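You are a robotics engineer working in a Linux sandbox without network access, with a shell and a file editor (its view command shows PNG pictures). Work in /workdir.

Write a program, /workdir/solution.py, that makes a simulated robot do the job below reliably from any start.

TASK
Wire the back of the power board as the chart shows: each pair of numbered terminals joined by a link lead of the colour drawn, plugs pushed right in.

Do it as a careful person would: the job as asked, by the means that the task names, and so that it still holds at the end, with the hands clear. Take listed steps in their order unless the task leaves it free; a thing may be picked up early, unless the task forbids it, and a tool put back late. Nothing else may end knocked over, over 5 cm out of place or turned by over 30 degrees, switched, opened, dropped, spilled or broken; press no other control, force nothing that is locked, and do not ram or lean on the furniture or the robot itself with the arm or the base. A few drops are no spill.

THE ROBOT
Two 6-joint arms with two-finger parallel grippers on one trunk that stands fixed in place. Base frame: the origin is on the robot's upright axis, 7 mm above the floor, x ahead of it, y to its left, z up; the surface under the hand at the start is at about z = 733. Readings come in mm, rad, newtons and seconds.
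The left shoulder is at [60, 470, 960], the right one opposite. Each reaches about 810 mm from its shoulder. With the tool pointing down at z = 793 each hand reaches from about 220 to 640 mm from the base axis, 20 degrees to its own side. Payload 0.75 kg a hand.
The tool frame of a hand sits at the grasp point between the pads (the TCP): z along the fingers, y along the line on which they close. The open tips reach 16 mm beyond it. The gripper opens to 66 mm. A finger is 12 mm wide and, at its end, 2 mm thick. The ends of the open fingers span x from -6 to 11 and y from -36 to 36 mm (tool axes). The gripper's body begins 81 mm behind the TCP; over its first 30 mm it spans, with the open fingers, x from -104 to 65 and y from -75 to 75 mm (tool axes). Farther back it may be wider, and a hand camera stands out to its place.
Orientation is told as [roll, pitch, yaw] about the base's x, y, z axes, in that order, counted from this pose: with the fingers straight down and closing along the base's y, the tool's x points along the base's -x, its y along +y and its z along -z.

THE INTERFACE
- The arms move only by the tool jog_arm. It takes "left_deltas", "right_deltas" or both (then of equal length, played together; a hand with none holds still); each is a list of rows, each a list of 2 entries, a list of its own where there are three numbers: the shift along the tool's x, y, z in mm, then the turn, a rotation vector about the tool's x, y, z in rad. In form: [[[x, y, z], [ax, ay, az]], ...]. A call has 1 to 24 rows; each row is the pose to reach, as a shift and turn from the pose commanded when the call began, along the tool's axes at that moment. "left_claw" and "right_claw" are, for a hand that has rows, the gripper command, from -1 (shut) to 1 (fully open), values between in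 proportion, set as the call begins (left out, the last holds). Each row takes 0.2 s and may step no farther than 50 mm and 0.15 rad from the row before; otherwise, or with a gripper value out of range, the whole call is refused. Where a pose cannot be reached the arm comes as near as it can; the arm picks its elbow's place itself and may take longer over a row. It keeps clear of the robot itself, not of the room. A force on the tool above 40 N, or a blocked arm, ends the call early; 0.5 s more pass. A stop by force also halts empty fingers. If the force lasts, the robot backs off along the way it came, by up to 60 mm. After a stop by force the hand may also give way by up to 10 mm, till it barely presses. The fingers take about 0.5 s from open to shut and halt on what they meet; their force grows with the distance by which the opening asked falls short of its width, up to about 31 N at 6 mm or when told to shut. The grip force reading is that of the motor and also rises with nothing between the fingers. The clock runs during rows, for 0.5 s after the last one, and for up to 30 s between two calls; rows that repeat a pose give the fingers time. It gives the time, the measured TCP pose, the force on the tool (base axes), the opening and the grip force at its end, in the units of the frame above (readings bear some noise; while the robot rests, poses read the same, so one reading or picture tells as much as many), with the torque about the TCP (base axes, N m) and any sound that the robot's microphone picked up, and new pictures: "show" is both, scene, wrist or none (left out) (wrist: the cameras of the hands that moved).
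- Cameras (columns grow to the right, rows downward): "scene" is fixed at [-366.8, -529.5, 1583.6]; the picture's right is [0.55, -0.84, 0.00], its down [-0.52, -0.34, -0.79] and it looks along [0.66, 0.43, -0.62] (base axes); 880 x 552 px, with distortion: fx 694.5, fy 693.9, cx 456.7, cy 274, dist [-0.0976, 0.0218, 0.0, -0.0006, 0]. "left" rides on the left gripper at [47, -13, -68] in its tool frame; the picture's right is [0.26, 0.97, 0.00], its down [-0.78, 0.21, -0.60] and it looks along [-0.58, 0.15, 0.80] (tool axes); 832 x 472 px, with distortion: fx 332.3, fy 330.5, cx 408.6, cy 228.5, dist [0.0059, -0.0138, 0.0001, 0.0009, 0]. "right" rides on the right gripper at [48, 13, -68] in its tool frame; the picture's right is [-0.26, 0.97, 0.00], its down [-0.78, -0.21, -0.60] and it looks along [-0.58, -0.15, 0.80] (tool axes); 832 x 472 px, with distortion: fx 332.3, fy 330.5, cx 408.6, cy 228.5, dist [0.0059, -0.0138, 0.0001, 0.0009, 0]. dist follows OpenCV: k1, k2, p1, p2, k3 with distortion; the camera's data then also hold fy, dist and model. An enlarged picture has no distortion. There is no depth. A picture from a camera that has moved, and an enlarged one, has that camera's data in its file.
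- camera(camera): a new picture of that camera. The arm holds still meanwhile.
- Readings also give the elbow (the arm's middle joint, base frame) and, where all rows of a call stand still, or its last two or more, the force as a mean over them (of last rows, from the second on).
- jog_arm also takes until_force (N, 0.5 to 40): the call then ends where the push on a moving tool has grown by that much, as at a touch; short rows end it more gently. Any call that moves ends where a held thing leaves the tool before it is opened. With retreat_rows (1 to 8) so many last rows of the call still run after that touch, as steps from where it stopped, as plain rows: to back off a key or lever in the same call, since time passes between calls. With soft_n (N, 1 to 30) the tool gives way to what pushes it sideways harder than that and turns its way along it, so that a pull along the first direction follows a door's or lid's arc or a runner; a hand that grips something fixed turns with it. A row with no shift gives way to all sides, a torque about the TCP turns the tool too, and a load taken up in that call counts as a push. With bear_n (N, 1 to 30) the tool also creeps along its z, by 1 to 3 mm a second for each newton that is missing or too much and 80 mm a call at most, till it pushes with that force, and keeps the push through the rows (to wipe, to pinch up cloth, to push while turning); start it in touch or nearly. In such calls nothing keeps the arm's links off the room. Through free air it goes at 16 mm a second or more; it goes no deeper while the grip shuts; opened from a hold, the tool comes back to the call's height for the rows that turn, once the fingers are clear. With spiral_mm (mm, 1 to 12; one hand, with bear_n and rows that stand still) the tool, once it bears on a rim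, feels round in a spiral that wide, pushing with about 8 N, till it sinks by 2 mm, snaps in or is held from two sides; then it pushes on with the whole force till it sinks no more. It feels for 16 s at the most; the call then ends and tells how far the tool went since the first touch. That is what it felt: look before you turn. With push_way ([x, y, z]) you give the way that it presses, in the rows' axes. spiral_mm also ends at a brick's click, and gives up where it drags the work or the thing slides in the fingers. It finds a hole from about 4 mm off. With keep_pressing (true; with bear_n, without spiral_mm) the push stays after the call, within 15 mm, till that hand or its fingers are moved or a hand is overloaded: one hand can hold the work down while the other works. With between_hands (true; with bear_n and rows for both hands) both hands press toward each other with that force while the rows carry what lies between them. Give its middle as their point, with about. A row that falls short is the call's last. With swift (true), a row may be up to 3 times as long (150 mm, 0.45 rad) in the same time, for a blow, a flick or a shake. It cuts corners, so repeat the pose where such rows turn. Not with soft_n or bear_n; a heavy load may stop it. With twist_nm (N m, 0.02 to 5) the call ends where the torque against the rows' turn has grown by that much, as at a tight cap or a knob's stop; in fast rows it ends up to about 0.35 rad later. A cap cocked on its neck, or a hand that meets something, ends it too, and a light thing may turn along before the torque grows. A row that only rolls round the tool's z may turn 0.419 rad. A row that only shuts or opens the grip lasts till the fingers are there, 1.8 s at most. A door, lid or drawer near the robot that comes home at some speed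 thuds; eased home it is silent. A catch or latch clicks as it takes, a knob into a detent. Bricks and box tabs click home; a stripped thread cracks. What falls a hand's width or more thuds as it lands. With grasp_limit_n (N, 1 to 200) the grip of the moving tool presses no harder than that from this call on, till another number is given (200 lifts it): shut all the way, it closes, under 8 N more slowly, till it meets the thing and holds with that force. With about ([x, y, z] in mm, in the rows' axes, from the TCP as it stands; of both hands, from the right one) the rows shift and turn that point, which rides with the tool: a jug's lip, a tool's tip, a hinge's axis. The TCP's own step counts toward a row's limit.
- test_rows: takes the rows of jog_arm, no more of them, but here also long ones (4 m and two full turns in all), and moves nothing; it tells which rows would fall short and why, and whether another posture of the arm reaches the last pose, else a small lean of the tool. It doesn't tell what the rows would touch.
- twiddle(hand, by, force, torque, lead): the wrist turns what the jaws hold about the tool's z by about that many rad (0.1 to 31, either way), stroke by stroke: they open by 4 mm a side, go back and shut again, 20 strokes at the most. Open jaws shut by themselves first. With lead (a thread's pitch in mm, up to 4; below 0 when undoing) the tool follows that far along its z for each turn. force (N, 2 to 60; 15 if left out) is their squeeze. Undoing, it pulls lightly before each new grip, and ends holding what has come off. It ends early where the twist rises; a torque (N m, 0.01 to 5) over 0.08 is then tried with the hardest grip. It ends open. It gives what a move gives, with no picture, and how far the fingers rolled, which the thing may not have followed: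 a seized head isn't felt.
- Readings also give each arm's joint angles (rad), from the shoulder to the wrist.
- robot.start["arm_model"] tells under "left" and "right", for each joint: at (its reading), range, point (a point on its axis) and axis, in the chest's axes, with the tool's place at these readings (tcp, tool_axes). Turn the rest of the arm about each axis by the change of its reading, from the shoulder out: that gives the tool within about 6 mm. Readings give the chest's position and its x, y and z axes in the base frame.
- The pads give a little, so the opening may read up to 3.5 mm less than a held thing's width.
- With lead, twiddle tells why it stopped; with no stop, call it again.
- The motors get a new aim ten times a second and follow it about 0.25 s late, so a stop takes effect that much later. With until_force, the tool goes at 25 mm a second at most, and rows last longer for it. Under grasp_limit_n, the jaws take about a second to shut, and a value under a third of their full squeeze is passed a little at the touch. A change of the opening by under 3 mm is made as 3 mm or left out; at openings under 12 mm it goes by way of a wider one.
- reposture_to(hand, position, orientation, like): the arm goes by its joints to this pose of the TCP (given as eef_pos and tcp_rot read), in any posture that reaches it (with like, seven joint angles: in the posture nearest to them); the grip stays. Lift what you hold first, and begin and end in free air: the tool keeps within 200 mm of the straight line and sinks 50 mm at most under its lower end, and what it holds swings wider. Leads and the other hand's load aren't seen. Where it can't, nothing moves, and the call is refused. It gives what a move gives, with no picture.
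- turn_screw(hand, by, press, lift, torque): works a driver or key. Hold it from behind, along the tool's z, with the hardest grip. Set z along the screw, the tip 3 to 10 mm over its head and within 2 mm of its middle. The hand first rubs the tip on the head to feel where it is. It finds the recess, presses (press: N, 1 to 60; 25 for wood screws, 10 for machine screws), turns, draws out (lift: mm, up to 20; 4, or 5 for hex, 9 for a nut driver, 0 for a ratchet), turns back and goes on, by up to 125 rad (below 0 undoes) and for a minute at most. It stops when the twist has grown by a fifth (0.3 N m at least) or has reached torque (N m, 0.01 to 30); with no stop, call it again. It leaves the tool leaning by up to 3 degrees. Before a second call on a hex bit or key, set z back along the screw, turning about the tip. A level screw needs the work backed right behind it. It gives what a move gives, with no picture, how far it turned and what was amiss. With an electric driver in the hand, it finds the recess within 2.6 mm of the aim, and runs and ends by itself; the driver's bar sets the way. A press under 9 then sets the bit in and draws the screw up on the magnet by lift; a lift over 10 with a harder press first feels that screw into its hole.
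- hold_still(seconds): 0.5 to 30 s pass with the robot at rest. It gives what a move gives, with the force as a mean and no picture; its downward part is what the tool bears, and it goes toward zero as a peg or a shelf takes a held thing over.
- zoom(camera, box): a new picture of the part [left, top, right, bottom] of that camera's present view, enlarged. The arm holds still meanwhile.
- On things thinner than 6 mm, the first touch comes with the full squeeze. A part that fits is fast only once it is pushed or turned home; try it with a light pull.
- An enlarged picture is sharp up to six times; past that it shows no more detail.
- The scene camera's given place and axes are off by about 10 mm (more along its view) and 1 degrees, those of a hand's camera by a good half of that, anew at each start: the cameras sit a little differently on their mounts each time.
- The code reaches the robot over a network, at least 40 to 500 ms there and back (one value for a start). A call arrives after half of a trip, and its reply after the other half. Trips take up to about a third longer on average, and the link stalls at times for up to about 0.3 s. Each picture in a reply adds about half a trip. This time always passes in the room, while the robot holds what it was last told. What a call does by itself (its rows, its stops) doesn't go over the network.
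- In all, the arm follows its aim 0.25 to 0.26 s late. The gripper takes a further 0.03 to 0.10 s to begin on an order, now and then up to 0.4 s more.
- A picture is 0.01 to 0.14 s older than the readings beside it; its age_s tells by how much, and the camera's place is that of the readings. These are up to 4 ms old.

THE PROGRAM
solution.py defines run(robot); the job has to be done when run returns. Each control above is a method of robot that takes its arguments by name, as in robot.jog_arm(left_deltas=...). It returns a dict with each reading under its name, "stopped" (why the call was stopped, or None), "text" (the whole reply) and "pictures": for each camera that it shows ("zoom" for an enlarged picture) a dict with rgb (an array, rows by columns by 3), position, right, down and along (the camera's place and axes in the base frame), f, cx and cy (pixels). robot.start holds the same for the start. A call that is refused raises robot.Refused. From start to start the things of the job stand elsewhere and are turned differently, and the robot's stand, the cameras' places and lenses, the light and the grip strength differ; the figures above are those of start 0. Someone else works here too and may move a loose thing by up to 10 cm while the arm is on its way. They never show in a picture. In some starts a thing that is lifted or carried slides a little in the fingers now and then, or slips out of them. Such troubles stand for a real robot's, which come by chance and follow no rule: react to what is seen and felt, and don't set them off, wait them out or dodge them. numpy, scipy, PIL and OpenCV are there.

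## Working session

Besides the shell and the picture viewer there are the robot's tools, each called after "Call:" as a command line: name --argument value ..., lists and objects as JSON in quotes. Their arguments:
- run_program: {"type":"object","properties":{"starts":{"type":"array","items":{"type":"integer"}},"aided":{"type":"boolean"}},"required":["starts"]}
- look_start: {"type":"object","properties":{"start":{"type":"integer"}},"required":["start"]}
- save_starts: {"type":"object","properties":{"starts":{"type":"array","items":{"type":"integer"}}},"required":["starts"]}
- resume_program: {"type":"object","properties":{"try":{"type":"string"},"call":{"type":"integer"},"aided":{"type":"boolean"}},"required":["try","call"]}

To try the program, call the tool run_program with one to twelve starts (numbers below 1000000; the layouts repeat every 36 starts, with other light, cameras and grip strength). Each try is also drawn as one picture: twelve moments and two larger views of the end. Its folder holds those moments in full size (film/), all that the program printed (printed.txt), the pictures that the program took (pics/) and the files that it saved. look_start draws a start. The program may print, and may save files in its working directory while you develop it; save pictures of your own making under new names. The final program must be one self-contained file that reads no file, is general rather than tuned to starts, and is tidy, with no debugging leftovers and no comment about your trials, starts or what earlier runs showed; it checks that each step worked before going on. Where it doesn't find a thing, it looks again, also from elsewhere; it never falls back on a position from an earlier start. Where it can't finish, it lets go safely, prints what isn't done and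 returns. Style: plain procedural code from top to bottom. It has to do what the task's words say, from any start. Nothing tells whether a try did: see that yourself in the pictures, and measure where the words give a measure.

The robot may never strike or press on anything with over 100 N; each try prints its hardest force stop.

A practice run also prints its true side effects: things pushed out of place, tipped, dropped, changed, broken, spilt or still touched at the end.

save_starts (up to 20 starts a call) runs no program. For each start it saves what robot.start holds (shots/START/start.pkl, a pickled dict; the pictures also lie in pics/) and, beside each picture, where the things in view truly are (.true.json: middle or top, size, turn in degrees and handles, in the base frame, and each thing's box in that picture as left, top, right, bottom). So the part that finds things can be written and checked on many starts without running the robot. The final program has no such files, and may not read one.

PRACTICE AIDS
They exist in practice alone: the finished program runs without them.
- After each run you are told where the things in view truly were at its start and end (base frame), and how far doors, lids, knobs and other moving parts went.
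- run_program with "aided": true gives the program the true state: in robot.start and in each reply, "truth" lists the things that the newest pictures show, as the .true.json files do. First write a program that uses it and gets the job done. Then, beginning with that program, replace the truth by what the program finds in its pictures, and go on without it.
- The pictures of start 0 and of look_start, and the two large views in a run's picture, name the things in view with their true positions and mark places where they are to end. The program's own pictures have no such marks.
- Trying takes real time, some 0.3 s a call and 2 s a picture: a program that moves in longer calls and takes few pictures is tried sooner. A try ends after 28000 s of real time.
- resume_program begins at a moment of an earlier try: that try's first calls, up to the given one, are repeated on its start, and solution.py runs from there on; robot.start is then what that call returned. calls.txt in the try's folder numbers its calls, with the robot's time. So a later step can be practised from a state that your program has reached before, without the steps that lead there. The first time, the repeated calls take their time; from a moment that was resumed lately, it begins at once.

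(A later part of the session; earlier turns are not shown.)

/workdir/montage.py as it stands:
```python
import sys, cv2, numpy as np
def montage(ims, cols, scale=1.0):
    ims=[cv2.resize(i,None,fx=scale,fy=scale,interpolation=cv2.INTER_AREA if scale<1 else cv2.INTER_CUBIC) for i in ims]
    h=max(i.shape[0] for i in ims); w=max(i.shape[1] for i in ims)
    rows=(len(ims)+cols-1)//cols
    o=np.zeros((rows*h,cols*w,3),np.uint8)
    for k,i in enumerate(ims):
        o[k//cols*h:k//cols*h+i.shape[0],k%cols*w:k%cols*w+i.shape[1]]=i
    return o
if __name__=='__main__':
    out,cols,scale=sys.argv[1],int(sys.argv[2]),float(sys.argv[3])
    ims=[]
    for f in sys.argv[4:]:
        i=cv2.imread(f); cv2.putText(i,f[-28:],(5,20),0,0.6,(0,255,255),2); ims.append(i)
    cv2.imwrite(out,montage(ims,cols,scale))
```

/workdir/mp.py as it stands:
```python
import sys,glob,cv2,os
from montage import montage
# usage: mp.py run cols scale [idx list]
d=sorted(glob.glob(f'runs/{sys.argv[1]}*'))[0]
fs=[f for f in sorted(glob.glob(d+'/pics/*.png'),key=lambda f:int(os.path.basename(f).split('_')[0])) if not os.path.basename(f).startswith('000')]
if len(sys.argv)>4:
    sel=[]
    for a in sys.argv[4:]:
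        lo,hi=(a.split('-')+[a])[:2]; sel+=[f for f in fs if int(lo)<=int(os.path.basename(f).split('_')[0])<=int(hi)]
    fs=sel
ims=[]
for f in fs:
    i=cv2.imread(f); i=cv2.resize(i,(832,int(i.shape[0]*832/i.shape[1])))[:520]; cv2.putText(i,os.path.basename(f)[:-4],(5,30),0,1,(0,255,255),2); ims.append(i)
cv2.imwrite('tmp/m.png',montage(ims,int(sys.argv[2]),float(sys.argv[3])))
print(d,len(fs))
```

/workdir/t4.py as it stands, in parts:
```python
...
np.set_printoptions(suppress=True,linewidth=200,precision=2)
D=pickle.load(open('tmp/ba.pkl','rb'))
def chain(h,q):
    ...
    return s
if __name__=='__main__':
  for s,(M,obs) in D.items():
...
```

```bash
cd /workdir; mkdir -p src; cat > src/a_head.py <<'E'
"""Wire the power board with seven link leads.

The board's sockets serve as a calibration target for both arms and hand cameras.  Each plug is
picked up from above, swivelled in the fingers until it points out of them, and pushed into its
socket.  Lengths are in mm and angles in rad.
"""
from types import SimpleNamespace

import cv2
import numpy as np
from scipy.optimize import least_squares
from scipy.spatial.transform import Rotation

HANDS = ("left", "right")
SIDE = {"left": 1, "right": -1}
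OTHER = {"left": "right", "right": "left"}
UP = np.array([0.0, 0.0, 1.0])

# Terminals 1 to 14 on the board: x away from the robot, y to its left, at nominal size.
SOCKETS = np.array([(28, 131), (0, 131), (-28, 131), (16, 78), (-16, 78), (-28, 22), (0, 22), (28, 22),
                    (16, -34), (-16, -34), (22, -92), (-22, -92), (22, -130), (-22, -130)], float)

UPPER_ARM, FOREARM, HAND = np.array([60.0, 0.0, 300.0]), 300.0, 199.7
TOOL_AXES = np.array([[0.0, 0.0, 1.0], [0.0, 1.0, 0.0], [-1.0, 0.0, 0.0]])
JOINT_LOW = np.array([-3.0, -1.7, 0.55, -2.9, 0.25, -2.9])
JOINT_HIGH = np.array([3.0, 1.17, 3.0, 2.9, 2.1, 2.9])
DEAD_BAND = np.array([3.0, 9.0, 5.0, 3.0, 4.0, 3.0]) / 1000

W = SimpleNamespace()  # what is known of the robot and the work in this run


class Trouble(Exception):
    """A step did not work out."""


E
cat > src/b_kin.py <<'E'
# ---------------------------------------------------------------- geometry

def unit(v):
    return v / np.linalg.norm(v)


def rot_x(a):
    c, s = np.cos(a), np.sin(a)
    return np.array([[1, 0, 0], [0, c, -s], [0, s, c]])


def rot_y(a):
    c, s = np.cos(a), np.sin(a)
    return np.array([[c, 0, s], [0, 1, 0], [-s, 0, c]])


def rot_z(a):
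    c, s = np.cos(a), np.sin(a)
    return np.array([[c, -s, 0], [s, c, 0], [0, 0, 1]])


def from_rotvec(v):
    return cv2.Rodrigues(np.asarray(v, float))[0]


def to_rotvec(R):
    return Rotation.from_matrix(R).as_rotvec()


def heading(yaw):
    return np.array([np.cos(yaw), np.sin(yaw), 0.0])


def attitude(yaw, tilt=0.0, roll=0.0):
    """Tool axes with the fingers tilted from straight down toward the heading; the camera trails."""
    return rot_z(yaw) @ rot_y(-tilt) @ rot_x(roll) @ np.diag([-1.0, 1.0, -1.0])


def shoulder(hand):
    return np.array([60.0, 470.0 * SIDE[hand], 960.0])


def links(hand, q):
    """Joint axes, a point on each, and the tool's place and axes."""
    s, base = SIDE[hand], shoulder(hand)
    waist = rot_z(-s * q[0])
    elbow = base + waist @ rot_y(q[1]) @ UPPER_ARM
    forearm = waist @ rot_y(q[1] + q[2] - np.pi / 2)
    wrist = elbow + FOREARM * forearm[:, 0]
    bent = forearm @ rot_x(-s * q[3]) @ rot_y(q[4])
    axes = np.array([-s * UP, waist[:, 1], waist[:, 1], -s * forearm[:, 0], bent[:, 1], -s * bent[:, 0]])
    points = np.array([base, base, elbow, wrist, wrist, wrist])
    return axes, points, wrist + HAND * bent[:, 0], bent @ rot_x(-s * q[5]) @ TOOL_AXES


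def forward(hand, q):
    return links(hand, q)[2:]


def inverse(hand, p, R):
    """Joint angles for a tool pose, elbow up and wrist unflipped; None beyond reach."""
    s, upper = SIDE[hand], np.linalg.norm(UPPER_ARM)
    w = p - HAND * R[:, 2] - shoulder(hand)
    d = np.linalg.norm(w)
    if not 100 < d < upper + FOREARM - 0.5:
        return None
    azimuth, crank = np.arctan2(w[1], w[0]), np.arctan2(UPPER_ARM[0], UPPER_ARM[2])
    lift = (np.arctan2(np.hypot(w[0], w[1]), w[2]) - crank
            - np.arccos((upper ** 2 + d ** 2 - FOREARM ** 2) / (2 * upper * d)))
    bend = np.pi + crank - np.arccos((upper ** 2 + FOREARM ** 2 - d ** 2) / (2 * upper * FOREARM))
    M = (rot_z(azimuth) @ rot_y(lift + bend - np.pi / 2)).T @ R @ TOOL_AXES.T
    return np.array([-s * azimuth, lift, bend, -s * np.arctan2(M[1, 0], -M[2, 0]),
                     np.arccos(np.clip(M[0, 0], -1, 1)), -s * np.arctan2(M[0, 1], M[0, 2])])


def joint_margin(hand, q):
    """How far the true joint angles q keep from the limits and from the stretched or straight-wrist postures."""
    if q is None:
        return -1.0
    q = q - W.offset[hand]
    return min((q - JOINT_LOW).min(), (JOINT_HIGH - q).min())


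def jacobian(hand, q, point):
    axes, points = links(hand, q)[:2]
    return np.cross(axes, point - points).T


E
cat > src/c_motion.py <<'E'
# ---------------------------------------------------------------- motion

def read_pose(hand):
    rpy = W.reading[hand + "_tcp_rot"]
    return np.array(W.reading[hand + "_eef_pos"], float), Rotation.from_euler("xyz", rpy).as_matrix() @ attitude(0)


def read_joints(hand):
    """Motor angles; the tool pose is told more finely than the angles themselves."""
    told = np.delete(np.array(W.reading[hand + "_joint angles"], float), 2)
    solved = inverse(hand, *read_pose(hand))
    return solved if solved is not None and np.abs(solved - told).max() < 0.02 else told


def joints(hand):
    return read_joints(hand) + W.offset[hand]


def pose(hand):
    return forward(hand, joints(hand))


def opening(hand):
    return W.reading[hand + "_gripper_width"]


def jog(hand, rows, width=None, **options):
    options[hand + "_deltas"] = [[[float(v) for v in shift], [float(v) for v in turn]] for shift, turn in rows]
    if width is not None:
        options[hand + "_claw"] = float(np.clip(width / 33.0 - 1, -1, 1))
    W.reading = W.robot.jog_arm(**options)
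    return W.reading["stopped"]


def follow(hand, path, **options):
    """Run through true joint angles, leading each joint by its dead band.  Returns why it stopped, if it did."""
    last, play = joints(hand), W.play[hand]
    aims = [forward(hand, last - W.offset[hand] + DEAD_BAND * play)]
    for q in path:
        play = np.clip(play + (q - last) / 0.001, -1, 1)
        aims.append(forward(hand, q - W.offset[hand] + DEAD_BAND * play))
        last = q
    W.play[hand] = play
    for first in range(0, len(path), 24):
        p, R = aims[first]
        stopped = jog(hand, [(R.T @ (a - p), to_rotvec(R.T @ A)) for a, A in aims[first + 1:first + 25]], **options)
        if stopped:
            return stopped
    return None


def joint_path(hand, start, goal, step=30.0, turn=0.11):
    count = 1
    while True:
        path = np.linspace(start, goal, count + 1)
        poses = [forward(hand, q) for q in path]
        need = max(max(np.linalg.norm(a - b) / step, np.arccos(np.clip((np.sum(A * B) - 1) / 2, -1, 1)) / turn)
                   for (a, A), (b, B) in zip(poses, poses[1:]))
        if need <= 1:
            return list(path[1:])
        count = max(count + 1, int(np.ceil(count * need)))


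def straight_path(hand, start, goal, step=30.0, turn=0.11):
    """Joint angles along a straight line between two tool poses; None where the arm cannot follow it."""
    (p, R), (p1, R1) = start, goal
    spin = to_rotvec(R1 @ R.T)
    count = int(max(np.linalg.norm(p1 - p) / step, np.linalg.norm(spin) / turn)) + 1
    path = [inverse(hand, p + (p1 - p) * t, from_rotvec(spin * t) @ R) for t in np.linspace(0, 1, count + 1)]
    if min(joint_margin(hand, q) for q in path[1:]) < -0.06:
        return None
    if path[0] is None or np.abs(np.diff(path, axis=0)).max() > 0.6:
        return None
    return path[1:]


def swing(hand, q, **options):
    return follow(hand, joint_path(hand, joints(hand), q), **options)


def move(hand, p, R, step=30.0, turn=0.11, **options):
    path = straight_path(hand, pose(hand), (p, R), step, turn)
    if path is None:
        raise Trouble("the %s arm cannot make a move" % hand)
    return follow(hand, path, **options)


def shift(hand, by, **options):
    p, R = pose(hand)
    return move(hand, p + by, R, **options)


def settle(hand, p, R, tolerance=1.0, tries=4):
    """Correct the resting pose until the fingertips are where they should be."""
    for _ in range(tries):
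        here, axes = pose(hand)
        if np.linalg.norm(here - p + 20 * (axes - R)[:, 2]) < tolerance:
            break
        move(hand, p, R)


def grip(hand, width, force=200):
    jog(hand, [(np.zeros(3), np.zeros(3))] * 3, width, grasp_limit_n=force)


E
cat > src/d_board.py <<'E'
# ---------------------------------------------------------------- pictures

def as_view(picture):
    """An undistorted picture with its camera matrix and the camera's place as it is told."""
    K = np.array([[picture["f"], 0, picture["cx"]], [0, picture["f"], picture["cy"]], [0, 0, 1.0]])
    rgb = picture["rgb"]
    if picture.get("dist") is not None:
        lens = K.copy()
        lens[1, 1] = picture["fy"]
        rgb = cv2.undistort(rgb, lens, np.array(picture["dist"]), None, K)
    return SimpleNamespace(rgb=rgb, K=K, C=np.array(picture["position"], float),
                           R=np.stack([picture["right"], picture["down"], picture["along"]], 1))


def camera_pose(hand, p, R, mount=None):
    mount = W.mount[hand] if mount is None else mount
    place, axes = W.camera[hand]
    return p + R @ (place + mount[:3]), R @ from_rotvec(mount[3:]) @ axes


def look(hand, box=None):
    """A picture from a hand's camera, with the camera's calibrated place."""
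    box = (0, 0) + W.frame if box is None else box
    view = as_view(W.robot.zoom(camera=hand, box=[int(round(b)) for b in box])["pictures"]["zoom"])
    view.hand, view.motors = hand, read_joints(hand)
    view.C, view.R = camera_pose(hand, *pose(hand))
    return view


def project(view, points):
    p = (points - view.C) @ (view.R @ view.K.T)
    return p[..., :2] / np.maximum(p[..., 2:], 1e-3)


def rays(view, pixels):
    return np.concatenate([pixels, np.ones_like(pixels[..., :1])], -1) @ (view.R @ np.linalg.inv(view.K)).T


def on_level(view, pixels, z):
    d = rays(view, pixels)
    return view.C + d * (z - view.C[2]) / d[..., 2:]


def top_view(view, corner, shape, pitch, image=None):
    """The picture laid on the level of `corner`; columns run along x and rows along y."""
    H = view.K @ view.R.T @ np.stack([[pitch, 0, 0], [0, pitch, 0], corner - view.C], 1)
    top = cv2.warpPerspective(view.rgb if image is None else image, H, shape[::-1],
                              flags=cv2.INTER_LINEAR | cv2.WARP_INVERSE_MAP)
    rows, columns = np.ogrid[:shape[0], :shape[1]]
    top[H[2, 0] * columns + H[2, 1] * rows + H[2, 2] <= 0] = 0
    return top


# ---------------------------------------------------------------- the board

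def find_rings(view, corner, shape, pitch):
    """Middles of the brass rings on white, on the level of `corner`, the clearest first."""
    light = np.log(top_view(view, corner, shape, pitch).astype(np.float32) + 12)
    yellow = np.minimum(light[..., 0], light[..., 1] + 0.15) - light[..., 2]
    half = int(8.5 / pitch)
    x, y = np.meshgrid(*[np.arange(-half, half + 1) * pitch] * 2)
    radius, angle = np.hypot(x, y), np.arctan2(y, x)
    ring, around = (radius > 2.3) & (radius < 4.6), (radius > 5.8) & (radius < 7.8)
    quarters = []
    for k in range(4):
        sector = np.cos(angle - k * np.pi / 2) > 0.6
        a, b = ring & sector, around & sector
        quarters.append(cv2.filter2D(yellow, -1, (a / a.sum() - b / b.sum()).astype(np.float32)))
    score, weakest = np.mean(quarters, 0), np.min(quarters, 0)
    white = cv2.filter2D(light.min(2), -1, (around / around.sum()).astype(np.float32)) > np.log(70)
    peak = (score == cv2.dilate(score, np.ones((half, half), np.uint8))) & (weakest > 0.05) & (weakest > 0.4 * score)
    v, u = np.nonzero((peak & white)[1:-1, 1:-1])
    order = np.argsort(-score[v + 1, u + 1])[:30]
    v, u = v[order] + 1, u[order] + 1
    middle = score[v, u]
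    du = (score[v, u - 1] - score[v, u + 1]) / (2 * (score[v, u - 1] + score[v, u + 1] - 2 * middle) - 1e-9)
    dv = (score[v - 1, u] - score[v + 1, u]) / (2 * (score[v - 1, u] + score[v + 1, u] - 2 * middle) - 1e-9)
    return corner + pitch * np.stack([u + du, v + dv, 0 * du], 1)


def find_sockets(view):
    """Which sockets a picture shows, and at which pixels, with no knowledge of the board's place."""
    rings = find_rings(view, np.array([250.0, -350.0, W.top]), (1170, 670), 0.6)
    seen, model = rings[:, 0] + 1j * rings[:, 1], SOCKETS[:, 0] + 1j * SOCKETS[:, 1]
    i, j = np.nonzero(np.abs(np.abs(model[:, None] - model) - 85) < 45)
    best, expected = 4.0, None
    for a in range(len(seen)):
        for b in range(a):
            turn = (seen[a] - seen[b]) / (model[i] - model[j])
            likely = (np.abs(np.abs(turn) - 1) < 0.25) & (np.abs(np.angle(turn)) < 0.5)
            if likely.any():
                guess = seen[a] + turn[likely, None] * (model - model[i[likely], None])
                score = np.exp(-(np.abs(guess[:, :, None] - seen).min(2) / 4) ** 2).sum(1)
                if score.max() > best:
                    best, expected = score.max(), guess[score.argmax()]
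    if expected is None:
        return None
    for tolerance in (6, 6, 3, 1.5):
        gaps = np.abs(expected[:, None] - seen)
        ids = np.nonzero(gaps.min(1) < tolerance)[0]
        matched = rings[gaps.argmin(1)[ids]]
        H = cv2.findHomography(SOCKETS[ids], matched[:, :2], 0)[0] if len(ids) >= 7 else None
        if H is None:
            return None
        expected = cv2.perspectiveTransform(SOCKETS[None], H)[0] @ [1, 1j]
    return ids, project(view, matched)


def from_board(points, board=None):
    """Base coordinates of points told in the board's nominal frame, whose z is zero on top of the blocks."""
    x, y, z, yaw, scale = W.board if board is None else board
    points = np.asarray(points, float)
    if points.shape[-1] == 2:
        points = np.concatenate([points, np.zeros_like(points[..., :1])], -1)
    return scale * points @ rot_z(yaw).T + [x, y, z]


def to_board(points):
    return (points - W.board[:3]) @ rot_z(W.board[3]) / W.board[4]


def locate_board():
    """A first rough place for the board, from the start's pictures or from a look along the table."""
    views = [as_view(picture) for picture in W.robot.start["pictures"].values()]
    posts = [(hand, np.array([x, SIDE[hand] * y, 1020.0]), tilt)
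             for x, y, tilt in ((330, 90, -0.1), (260, 40, -0.1), (380, 150, 0.1)) for hand in HANDS]
    while True:
        middles = []
        for view in views:
            found = find_sockets(view)
            if found is not None:
                middles.append((on_level(view, found[1], W.top)[:, :2] - SOCKETS[found[0]]).mean(0))
        if middles:
            W.board = np.r_[np.median(middles, 0), W.top, 0.0, 1.0]
            return
        if not posts:
            raise Trouble("the board was not found")
        hand, p, tilt = posts.pop(0)
        park(OTHER[hand])
        swing(hand, inverse(hand, p, attitude(0, tilt)))
        views = [look(hand)]


def park(hand):
    p, R = pose(hand)
    if np.linalg.norm(p - parking(hand)) > 30:
        swing(hand, inverse(hand, parking(hand), attitude(0)))


def parking(hand):
    return np.array([330.0, 480.0 * SIDE[hand], 1010.0])


def calibration_postures(hand, count, rng):
    """Well spread postures that show the board above the fingers, in a short order."""
    middle, found = W.board[:3], []
    for _ in range(40000):
        p = rng.uniform([230, middle[1] - 120, 860], [middle[0] + 10, middle[1] + 120, 1040]) + [0, 80 * SIDE[hand], 0]
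        R = attitude(*rng.uniform([-1.3, -0.5, -0.4], [1.3, 0.6, 0.4]))
        C, axes = camera_pose(hand, p, R)
        x, y, depth = axes.T @ (middle - C)
        if not (170 < depth < 330 and abs(x) < 0.35 * depth and -0.5 * depth < y < -0.25 * depth):
            continue
        q = inverse(hand, p, R)
        if joint_margin(hand, q) > 0.12 and abs(q[3]) < 1.8 and (p + R @ [-104, 0, -111])[0] < middle[0] + 80:
            found.append(q)
        if len(found) == 120:
            break
    found = np.array(found)
    chosen = [found[0]]
    while len(chosen) < count:
        gaps = np.linalg.norm((found[:, None] - chosen) * [2, 2, 2, 1, 1.5, 0.6], axis=2).min(1)
        chosen.append(found[gaps.argmax()])
    ordered = [joints(hand)]
    while chosen:
        ordered.append(chosen.pop(int(np.argmin([np.abs(q - ordered[-1]).max() for q in chosen]))))
    return ordered[1:]


def fit_calibration():
    """The board's place and size, the joints' offsets and the cameras' mounts that explain all sightings."""
    spread = np.tile(np.r_[[0.02] * 3, [0.06] * 3, [6.0] * 3, [0.012] * 3], 2)

    def misses(x):
        places, parts = from_board(SOCKETS, x[:5]), []
        for hand, motors, ids, directions in W.sightings:
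            own = x[5:17] if hand == "left" else x[17:]
            C, R = camera_pose(hand, *forward(hand, motors + own[:6]), own[6:])
            local = (places[ids] - C) @ R
            miss = local[:, :2] - directions * local[:, 2:]
            common = miss.mean(0)
            parts.append(np.r_[common / 0.5, (miss - common).ravel() / 0.4])
        return np.concatenate(parts + [x[5:] / spread, [(x[4] - 0.97) / 0.05]])

    x = np.r_[W.board, W.offset["left"], W.mount["left"], W.offset["right"], W.mount["right"]]
    x = least_squares(misses, x, x_scale="jac", max_nfev=6).x
    x = least_squares(misses, x, x_scale="jac", loss="cauchy", f_scale=2.0, max_nfev=12).x
    W.board, W.top = x[:5], x[2]
    W.offset, W.mount = {"left": x[5:11], "right": x[17:23]}, {"left": x[11:17], "right": x[23:]}
    return np.median(np.abs(misses(x)))


def calibrate():
    locate_board()
    rng = np.random.default_rng(0)
    for hand in HANDS:
        park(OTHER[hand])
        for count in (9, 5, 5):
            for q in calibration_postures(hand, count, rng):
                swing(hand, q, width=66)
                view = look(hand)
                found = find_sockets(view)
                if found is not None:
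                    W.sightings.append((hand, view.motors, found[0], (found[1] - view.K[:2, 2]) / view.K[0, 0]))
            sightings = sum(s[0] == hand for s in W.sightings)
            if sightings >= 3 and fit_calibration() < 1 and sightings >= 8:
                break
        else:
            raise Trouble("the %s arm could not be calibrated" % hand)


def begin(robot):
    W.robot, W.reading, W.top, W.sightings = robot, robot.start, 783.0, []
    W.offset, W.mount, W.play = ({hand: np.zeros(6) for hand in HANDS} for _ in range(3))
    W.frame = robot.start["pictures"]["left"]["rgb"].shape[1::-1]
    W.camera, W.lens = {}, {}
    for hand in HANDS:
        view, (p, R) = as_view(robot.start["pictures"][hand]), read_pose(hand)
        W.camera[hand] = (R.T @ (view.C - p), Rotation.from_matrix(R.T @ view.R).as_matrix())
        W.lens[hand] = view.K


E
cat > dev/dbg.py <<'E'
# ---------------------------------------------------------------- development only
import pickle, base64, zlib, time, traceback
np.set_printoptions(suppress=True, linewidth=170, precision=2)
LOG=[]; DBG=SimpleNamespace(n=0,truth=[],scene=None)
class Spy:
    def __init__(s,r): s.r=r; s.start=r.start; s.Refused=r.Refused; DBG.truth=r.start.get('truth') or []
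    def __getattr__(s,name):
        def f(**kw):
            out=getattr(s.r,name)(**kw); DBG.n+=1
            if out.get('truth'): DBG.truth=out['truth']
            LOG.append((DBG.n,name,kw,{k:v for k,v in out.items() if k!='pictures'}))
            return out
        return f
def checkpoint(name):
    st={k:v for k,v in vars(W).items() if k not in('robot',)}
    st['reading']={k:v for k,v in W.reading.items() if k not in('pictures','truth')}
    pickle.dump((DBG.n,st),open(f'ck_{name}.pkl','wb')); print(f'[ck {name} call {DBG.n}]')
def restore(robot):
    DBG.n,st=pickle.loads(zlib.decompress(base64.b64decode(STATE))); vars(W).update(st); W.robot=Spy(robot)
    if 'left_eef_pos' in robot.start: W.reading=robot.start
def dump(): pickle.dump(LOG,open('log.pkl','wb'))
def tplugs(colour=''): return [t for t in DBG.truth if colour+' link plug' in t['name']]
def near(hand):
    p,R=pose(hand); t=min(tplugs(),key=lambda t:np.linalg.norm(t['centre']-p))
    return f"plug{t['centre']} y{t.get('yaw')} t{t.get('tilt')} intool{np.round(R.T@(np.array(t['centre'])-p),1)}"
def stt(h):
    r=W.reading; return f"p{np.round(pose(h)[0],1)} F{r[h+'_wrist_force']} w{r[h+'_gripper_width']}"
def szoom(P,half=60):
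    if DBG.scene is None: DBG.scene=as_view(W.robot.camera(camera='scene')['pictures']['scene'])
    u=project(DBG.scene,np.array(P,float))
    W.robot.zoom(camera='scene',box=[int(v) for v in (max(0,u[0]-half*1.6),max(0,u[1]-half),min(880,u[0]+half*1.6),min(552,u[1]+half))])
def aimbox(hand,P,half):
    C,R=camera_pose(hand,*pose(hand)); u=project(SimpleNamespace(C=C,R=R,K=W.lens[hand]),np.array(P,float))
    w=half*832/472; x=np.clip(u[0],w,832-w); y=np.clip(u[1],half,472-half)
    return look(hand,(x-w,y-half,x+w,y+half))
E
cat > build.py <<'E'
import sys,glob,pickle,zlib,base64
# build.py [driver [checkpoint]]
src=''.join(open(f).read() for f in sorted(glob.glob('src/*.py')))
if len(sys.argv)>1:
    src+=open('dev/dbg.py').read()
    if len(sys.argv)>2:
        f=glob.glob(sys.argv[2])[0]; b=open(f,'rb').read(); print(f,'call',pickle.loads(b)[0])
        src+='STATE=%r\n'%base64.b64encode(zlib.compress(b))
    src+=open('dev/'+sys.argv[1]+'.py').read()
open('solution.py','w').write(src.rstrip()+'\n')
compile(src,'solution.py','exec')
E
cat > dev/e6.py <<'E'
def run(robot):
    t0=time.process_time(); begin(Spy(robot)); calibrate()
    print(W.board,len(W.sightings),time.process_time()-t0)
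    for h in HANDS: print(np.degrees(W.offset[h]),W.mount[h][:3],np.degrees(W.mount[h][3:]))
    park('right'); checkpoint('cal'); dump()
E
python3 build.py e6
```

```text
(no output)
```

Call:
run_program --starts '[1]'

```text
start 1: the program ran to its end; ended at 81 s after 49 calls; force stops 0; side effects: none; picture: runs/008_start1/film.png
truly, at the start (base frame, mm): yellow link lead middle [718.0, 501.0, 732.0]; yellow link plug middle [652.0, 546.0, 735.0], turned 67.0 degrees; yellow link plug middle [639.0, 516.0, 735.0], turned 67.0 degrees; green link lead middle [478.0, 468.0, 744.0]; green link plug middle [363.0, 466.0, 747.0], turned 99.0 degrees; green link plug middle [367.0, 435.0, 747.0], turned 95.0 degrees; red link lead middle [461.0, 403.0, 744.0]; red link plug middle [390.0, 425.0, 747.0], turned 95.0 degrees; red link plug middle [396.0, 355.0, 747.0], turned 110.0 degrees; black link lead middle [490.0, 338.0, 744.0]; black link plug middle [379.0, 329.0, 747.0], turned 100.0 degrees; black link plug middle [400.0, 241.0, 747.0], turned 121.0 degrees; yellow link lead middle [594.0, -442.0, 732.0]; yellow link plug middle [505.0, -420.0, 735.0], turned 94.0 degrees; yellow link plug middle [531.0, -487.0, 735.0], turned 93.0 degrees; black link lead middle [562.0, -141.0, 744.0]
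truly, at the end (base frame, mm): yellow link lead middle [718.0, 501.0, 732.0]; yellow link plug middle [652.0, 546.0, 735.0], turned 67.0 degrees; yellow link plug middle [639.0, 516.0, 735.0], turned 67.0 degrees; green link lead middle [478.0, 468.0, 744.0]; green link plug middle [363.0, 466.0, 747.0], turned 99.0 degrees; green link plug middle [367.0, 435.0, 747.0], turned 95.0 degrees; red link lead middle [461.0, 403.0, 744.0]; red link plug middle [390.0, 425.0, 747.0], turned 95.0 degrees; red link plug middle [396.0, 355.0, 747.0], turned 110.0 degrees; black link lead middle [490.0, 338.0, 744.0]; black link plug middle [379.0, 329.0, 747.0], turned 100.0 degrees; black link plug middle [400.0, 241.0, 747.0], turned 121.0 degrees; yellow link lead middle [594.0, -442.0, 732.0]; yellow link plug middle [505.0, -420.0, 735.0], turned 94.0 degrees; yellow link plug middle [531.0, -487.0, 735.0], turned 93.0 degrees; black link lead middle [562.0, -141.0, 744.0]
[527.48 106.56 778.15   0.13   0.99] 20 5.389734497
[ 0.86  0.08  0.54 -5.42  3.04  5.31] [ 4.26 -3.54 -0.85] [ 0.61  0.42 -0.11]
[ 0.61  0.01 -0.07  0.86 -0.47 -0.19] [-1.35  3.47  3.53] [ 0.08  0.34 -0.05]
[ck cal call 49]
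```

```bash
cd /workdir; cat > ld.py <<'E'
import glob,os,json,pickle,sys
exec(''.join(open(f).read() for f in sorted(glob.glob('src/*.py'))))
exec(open('dev/dbg.py').read())
from montage import montage
def loadpic(f):
    pic={k:(np.array(v) if isinstance(v,list) else v) for k,v in json.load(open(f[:-4]+'.json')).items()}
    pic['rgb']=cv2.imread(f)[...,::-1].copy(); return pic
def runpics(d):
    return [f for f in sorted(glob.glob(d+'/pics/*.png'),key=lambda f:int(os.path.basename(f).split('_')[0])) if not os.path.basename(f).startswith('000')]
def loadck(f):
    n,st=pickle.load(open(glob.glob(f)[0],'rb')); vars(W).update(st)
E
cat > t5.py <<'E'
exec(open('ld.py').read()); loadck('runs/008*/ck_cal.pkl')
for yaw in (-100,-83,-10,7,25):
  for tilt in (60,45,30,0):
    q=inverse('left',np.array([416,150,780.]),attitude(np.radians(yaw),np.radians(tilt))); print(yaw,tilt,q)
# robot's base plate, from the top view of start 9
v=as_view(pickle.load(open('shots/9/start.pkl','rb'))['pictures']['scene'])
print(on_level(v,np.array([[250,392.],[650,412]]),833))
v=as_view(pickle.load(open('shots/7/start.pkl','rb'))['pictures']['scene'])
print(on_level(v,np.array([[502,412.],[603,241],[765,455]]),833))
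v=as_view(pickle.load(open('shots/1/start.pkl','rb'))['pictures']['scene'])
print('mat',to_board(on_level(v,np.array([[333,397.],[523,470],[715,224],[591,205]]),742)))
print('chart foot',to_board(on_level(v,np.array([[363,333.],[501,233]]),730)))
E
python3 t5.py
```

```text
-100 60 [ 0.37  0.77  1.8   1.42  1.03 -2.48]
-100 45 [ 0.44  0.68  1.79  1.17  0.84 -2.2 ]
-100 30 [ 0.54  0.63  1.74  0.77  0.73 -1.79]
-100 0 [ 0.73  0.68  1.52 -0.    0.95 -1.01]
-83 60 [ 0.42  0.7   2.    1.82  0.87 -2.65]
-83 45 [ 0.49  0.6   1.96  1.49  0.62 -2.26]
-83 30 [ 0.57  0.57  1.86  0.87  0.53 -1.6 ]
-83 0 [ 0.73  0.68  1.52 -0.    0.95 -0.72]
-10 60 [ 1.    0.67  2.09 -2.08  0.82  2.76]
-10 45 [ 0.94  0.57  2.03 -1.73  0.52  2.35]
-10 30 [ 0.87  0.55  1.91 -0.9   0.42  1.48]
-10 0 [ 0.73  0.68  1.52 -0.    0.95  0.56]
7 60 [ 1.08  0.73  1.92 -1.62  0.94  2.56]
7 45 [ 1.    0.64  1.89 -1.32  0.72  2.22]
7 30 [ 0.91  0.6   1.81 -0.83  0.62  1.69]
7 0 [ 0.73  0.68  1.52 -0.    0.95  0.85]
25 60 [ 1.1   0.82  1.68 -1.26  1.14  2.42]
25 45 [ 1.03  0.72  1.69 -1.04  0.96  2.2 ]
25 30 [ 0.94  0.66  1.67 -0.72  0.84  1.87]
25 0 [ 0.73  0.68  1.52 -0.    0.95  1.17]
[[ 181.42  303.96  833.  ]
 [ 195.06 -404.68  833.  ]]
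[[ 152.59  626.    833.  ]
 [ 125.07 -496.21  833.  ]
 [-246.83  627.47  833.  ]]
mat [[ 100.34  391.72  -36.62]
 [-159.09  389.05  -36.62]
 [-165.47 -463.51  -36.62]
 [  89.28 -441.82  -36.62]]
chart foot [[ 180.49  231.72  -48.78]
 [ 192.85 -224.63  -48.78]]
```

```bash
cd /workdir; cat > dev/e7.py <<'E'
def run(robot):
    restore(robot); h='left'; rad=np.radians
    R=attitude(rad(31)); P=np.array([400,241,747.])
    swing(h,inverse(h,P+[0,0,110],R),width=30); move(h,P+[0,0,40],R); settle(h,P+[0,0,40],R); print(stt(h)); look(h)
    move(h,P+[0,0,18],R); settle(h,P+[0,0,18],R); print(stt(h)); look(h)
    for z in (14,11,8,5):
        move(h,P+[0,0,z],R); print(z,stt(h))
    shift(h,UP*0.5); print(stt(h))
    grip(h,0); look(h); print(stt(h),near(h))
    shift(h,UP*60); look(h); print(stt(h),near(h)); checkpoint('held')
    yaw=rad(-90); tip=np.array([416,150,742.]); out=heading(yaw); G=np.array([0,0,12.]); L=26
    def PP(tilt,lean,dz=0):
        R=attitude(yaw,rad(tilt)); g=tip+L*(out*np.sin(rad(lean))+UP*np.cos(rad(lean)))+UP*dz
        return g-R@G,R
    swing(h,inverse(h,*PP(58,32,70))); move(h,*PP(58,32,8)); settle(h,*PP(58,32,8)); szoom(tip+UP*20,40); print(stt(h),near(h))
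    checkpoint('tilted')
    grip(h,0,10)
    for dz in (2,-1,-4):
        move(h,*PP(58,32,dz)); print(dz,pose(h)[0]-PP(58,32,dz)[0],stt(h))
    for tilt,lean,dz in [(58,22,-3),(58,10,-3),(58,0,-3),(45,0,-3),(30,0,-3)]:
        n=PP(tilt,lean,dz); move(h,*n,step=3,turn=.05)
        szoom(tip+UP*20,35); print(tilt,lean,stt(h),pose(h)[0]-n[0],near(h))
    grip(h,0); shift(h,UP*30); look(h); print(stt(h),near(h))
    checkpoint('piv'); dump()
E
python3 build.py e7 'runs/008*/ck_cal.pkl'
```

```text
runs/008_start1/ck_cal.pkl call 49
```

Call:
resume_program --try "008_start1" --call 49 --aided true

```text
start 1: the program ran to its end; ended at 126 s after 42 calls; force stops 0; side effects: pw black1 b is still touched; picture: runs/009_start1/film.png
truly, at the start (base frame, mm): yellow link lead middle [718.0, 501.0, 732.0]; yellow link plug middle [652.0, 546.0, 735.0], turned 67.0 degrees; yellow link plug middle [639.0, 516.0, 735.0], turned 67.0 degrees; green link lead middle [478.0, 468.0, 744.0]; green link plug middle [363.0, 466.0, 747.0], turned 99.0 degrees; green link plug middle [367.0, 435.0, 747.0], turned 95.0 degrees; red link lead middle [461.0, 403.0, 744.0]; red link plug middle [390.0, 425.0, 747.0], turned 95.0 degrees; red link plug middle [396.0, 355.0, 747.0], turned 110.0 degrees; black link lead middle [490.0, 338.0, 744.0]; black link plug middle [379.0, 329.0, 747.0], turned 100.0 degrees; black link plug middle [400.0, 241.0, 747.0], turned 121.0 degrees; yellow link lead middle [594.0, -442.0, 732.0]; yellow link plug middle [505.0, -420.0, 735.0], turned 94.0 degrees; yellow link plug middle [531.0, -487.0, 735.0], turned 93.0 degrees; black link lead middle [562.0, -141.0, 744.0]
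truly, at the end (base frame, mm): yellow link lead middle [718.0, 501.0, 732.0]; yellow link plug middle [652.0, 546.0, 735.0], turned 67.0 degrees; yellow link plug middle [639.0, 516.0, 735.0], turned 67.0 degrees; green link lead middle [478.0, 468.0, 744.0]; green link plug middle [363.0, 466.0, 747.0], turned 100.0 degrees; green link plug middle [367.0, 435.0, 747.0], turned 95.0 degrees; red link lead middle [461.0, 403.0, 744.0]; red link plug middle [390.0, 425.0, 747.0], turned 95.0 degrees; red link plug middle [396.0, 355.0, 747.0], turned 110.0 degrees; black link lead middle [481.0, 219.0, 783.0]; black link plug middle [376.0, 328.0, 747.0], turned 60.0 degrees; black link plug middle [425.0, 146.0, 795.0], turned 12.0 degrees; yellow link lead middle [594.0, -442.0, 732.0]; yellow link plug middle [505.0, -420.0, 735.0], turned 94.0 degrees; yellow link plug middle [531.0, -487.0, 735.0], turned 93.0 degrees; black link lead middle [563.0, -141.0, 744.0]
p[398.6 241.7 785.7] F[3.2, -2.4, -2.8] w30.0
p[399.9 240.3 764.5] F[-0.8, 0.0, -1.2] w30.2
14 p[400.2 241.  762.4] F[0.2, 0.6, 2.2] w30.0
11 p[399.8 240.8 757.6] F[0.3, 0.1, 4.7] w29.9
8 p[400.6 240.4 757.5] F[-2.2, 0.7, 8.5] w29.5
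5 p[401.  240.  757.2] F[-7.5, 4.6, 21.0] w28.9
p[401.1 239.8 757.4] F[-2.5, 1.9, 15.8] w29.1
p[401.5 240.8 757.5] F[-1.9, 1.7, 12.5] w8.6 plug[408.0, 231.0, 747.0] y120.0 t91 intool[ -0.4 -11.7  10.6]
p[398.1 243.1 805.7] F[-0.2, 0.0, -4.1] w8.5 plug[404.0, 233.0, 795.0] y119.0 t91 intool[  0.2 -11.8  10.5]
[ck held call 70]
p[416.8 146.3 778.5] F[-3.8, 2.1, 3.0] w8.5 plug[427.0, 131.0, 769.0] y27.0 t34 intool[ 0.  10.1 18. ]
[ck tilted call 74]
2 [0.06 0.12 1.01] p[416.1 146.5 773.4] F[-4.9, 1.3, 3.3] w9.0
-1 [ 0.47 -0.88  1.55] p[416.5 145.5 771. ] F[-3.3, 0.2, 5.8] w9.0
-4 [-0.02 -3.24  2.32] p[416.  143.2 768.7] F[-3.2, -0.2, 7.0] w9.0
58 22 p[415.5 148.4 768.7] F[4.8, -4.7, -0.7] w8.8 [-0.51 -2.05 -0.74] plug[425.0, 133.0, 760.0] y26.0 t45 intool[-0.6  9.6 17.6]
58 10 p[413.2 155.3 768.8] F[3.7, -4.7, -2.3] w8.8 [-2.77 -0.31 -2.2 ] plug[423.0, 140.0, 760.0] y26.0 t45 intool[-0.7  9.9 17.6]
58 0 p[414.3 162.3 768.6] F[3.6, -4.0, -3.2] w8.8 [-1.68  2.12 -2.76] plug[424.0, 147.0, 760.0] y27.0 t45 intool[-1.1  9.7 17.5]
45 0 p[418.6 164.3 770.2] F[-1.3, 0.6, -4.6] w8.8 [ 2.56  5.84 -3.28] plug[429.0, 151.0, 760.0] y21.0 t58 intool[-2.3 10.3 16.7]
30 0 p[415.3 156.4 775. ] F[1.2, -0.2, -5.0] w8.8 [-0.72  0.35 -0.4 ] plug[425.0, 147.0, 763.0] y11.0 t73 intool[-2.2  9.7 15.1]
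p[416.1 155.7 806.7] F[2.2, -1.9, -3.6] w8.5 plug[425.0, 146.0, 795.0] y12.0 t73 intool[-2.6  8.8 15. ]
[ck piv call 91]
```

```bash
cd /workdir; python3 mp.py 009 4 0.5
```

```text
runs/009_start1 12
```

View /workdir/tmp/m.png

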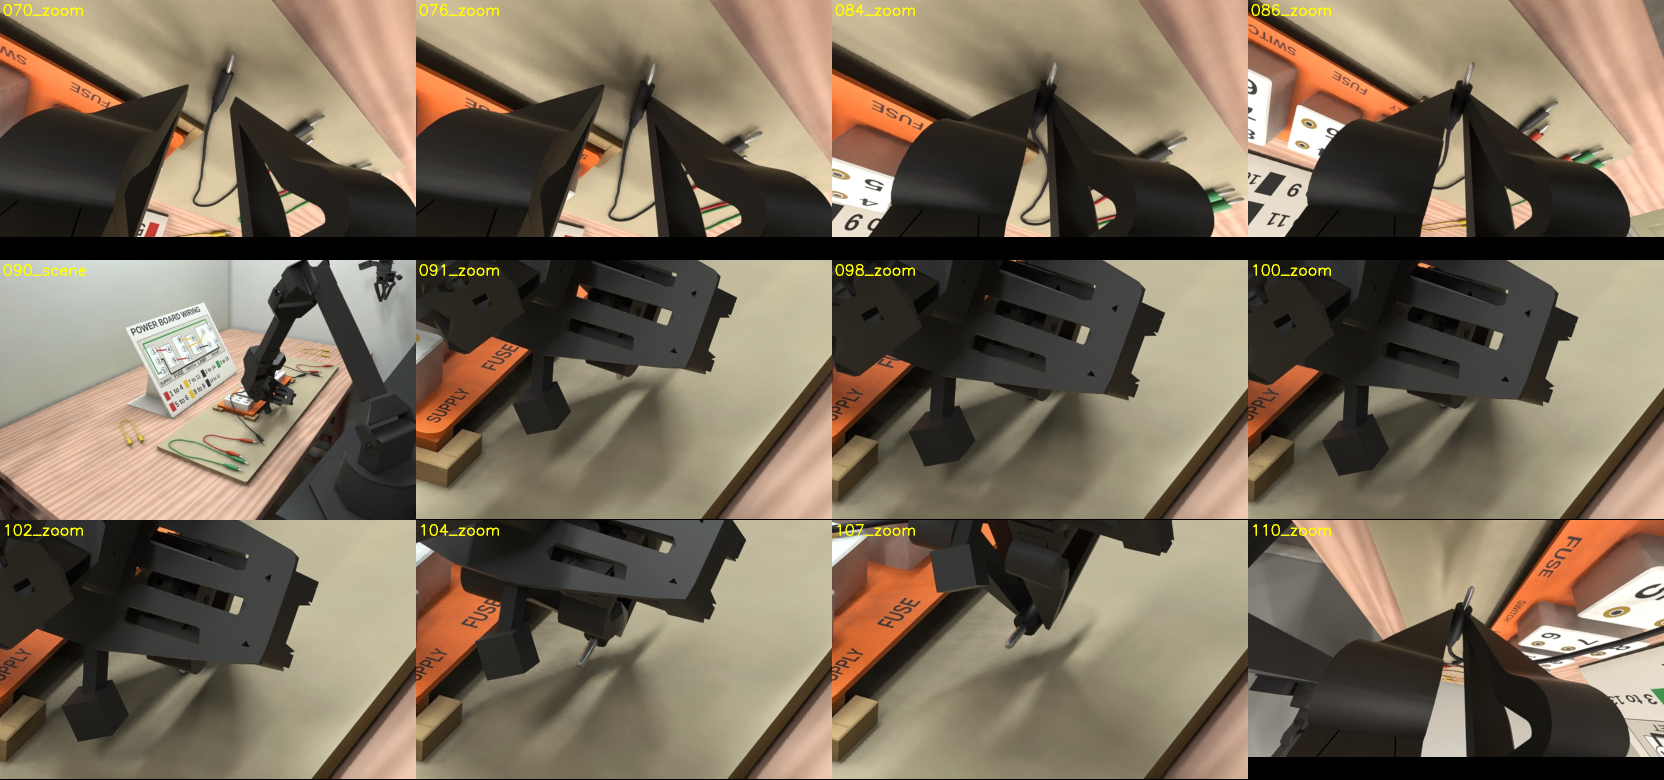

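```bash
cd /workdir; cat > t6.py <<'E'
exec(open('ld.py').read())
D=pickle.load(open('tmp/ba.pkl','rb'))
def views(s):
    M,obs=D[s]; out=[]
    # similarity from bundle frame to the nominal frame
    A=cv2.estimateAffinePartial2D(M[:,:2].copy(),SOCKETS)[0]; k=np.hypot(A[0,0],A[1,0])
    for o in obs:
        if 'zoom' not in o['f']: continue
        v=as_view(loadpic(o['f'])); Rm=from_rotvec(o['x'][:3]); v.R=Rm.T; v.C=-Rm.T@o['x'][3:]*k+[A[0,2],A[1,2],0]; out.append(v)
    return out
if __name__=='__main__':
  V=views(12); ims=[]
  for z in (0,-20,-26,-38):
    st=np.array([top_view(v,np.array([-100.,-190,z]),(950,450),0.4) for v in V]).astype(np.float32)
    st[st.max(3)<45]=np.nan
    im=np.nan_to_num(np.nanmedian(st,0)).astype(np.uint8)[...,::-1].copy()
    for x in range(-100,81,20): cv2.line(im,(int((x+100)/.4),0),(int((x+100)/.4),12),(255,0,0)); cv2.putText(im,str(x),(int((x+100)/.4)-8,24),0,.35,(255,0,0))
    for y in range(-180,181,20): cv2.line(im,(0,int((y+190)/.4)),(12,int((y+190)/.4)),(255,0,0)); cv2.putText(im,str(y),(14,int((y+190)/.4)+4),0,.35,(255,0,0))
    ims.append(im)
  cv2.imwrite('tmp/m.png',montage(ims,4))
E
python3 t6.py 2>/dev/null
```

```text
(no output)
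```

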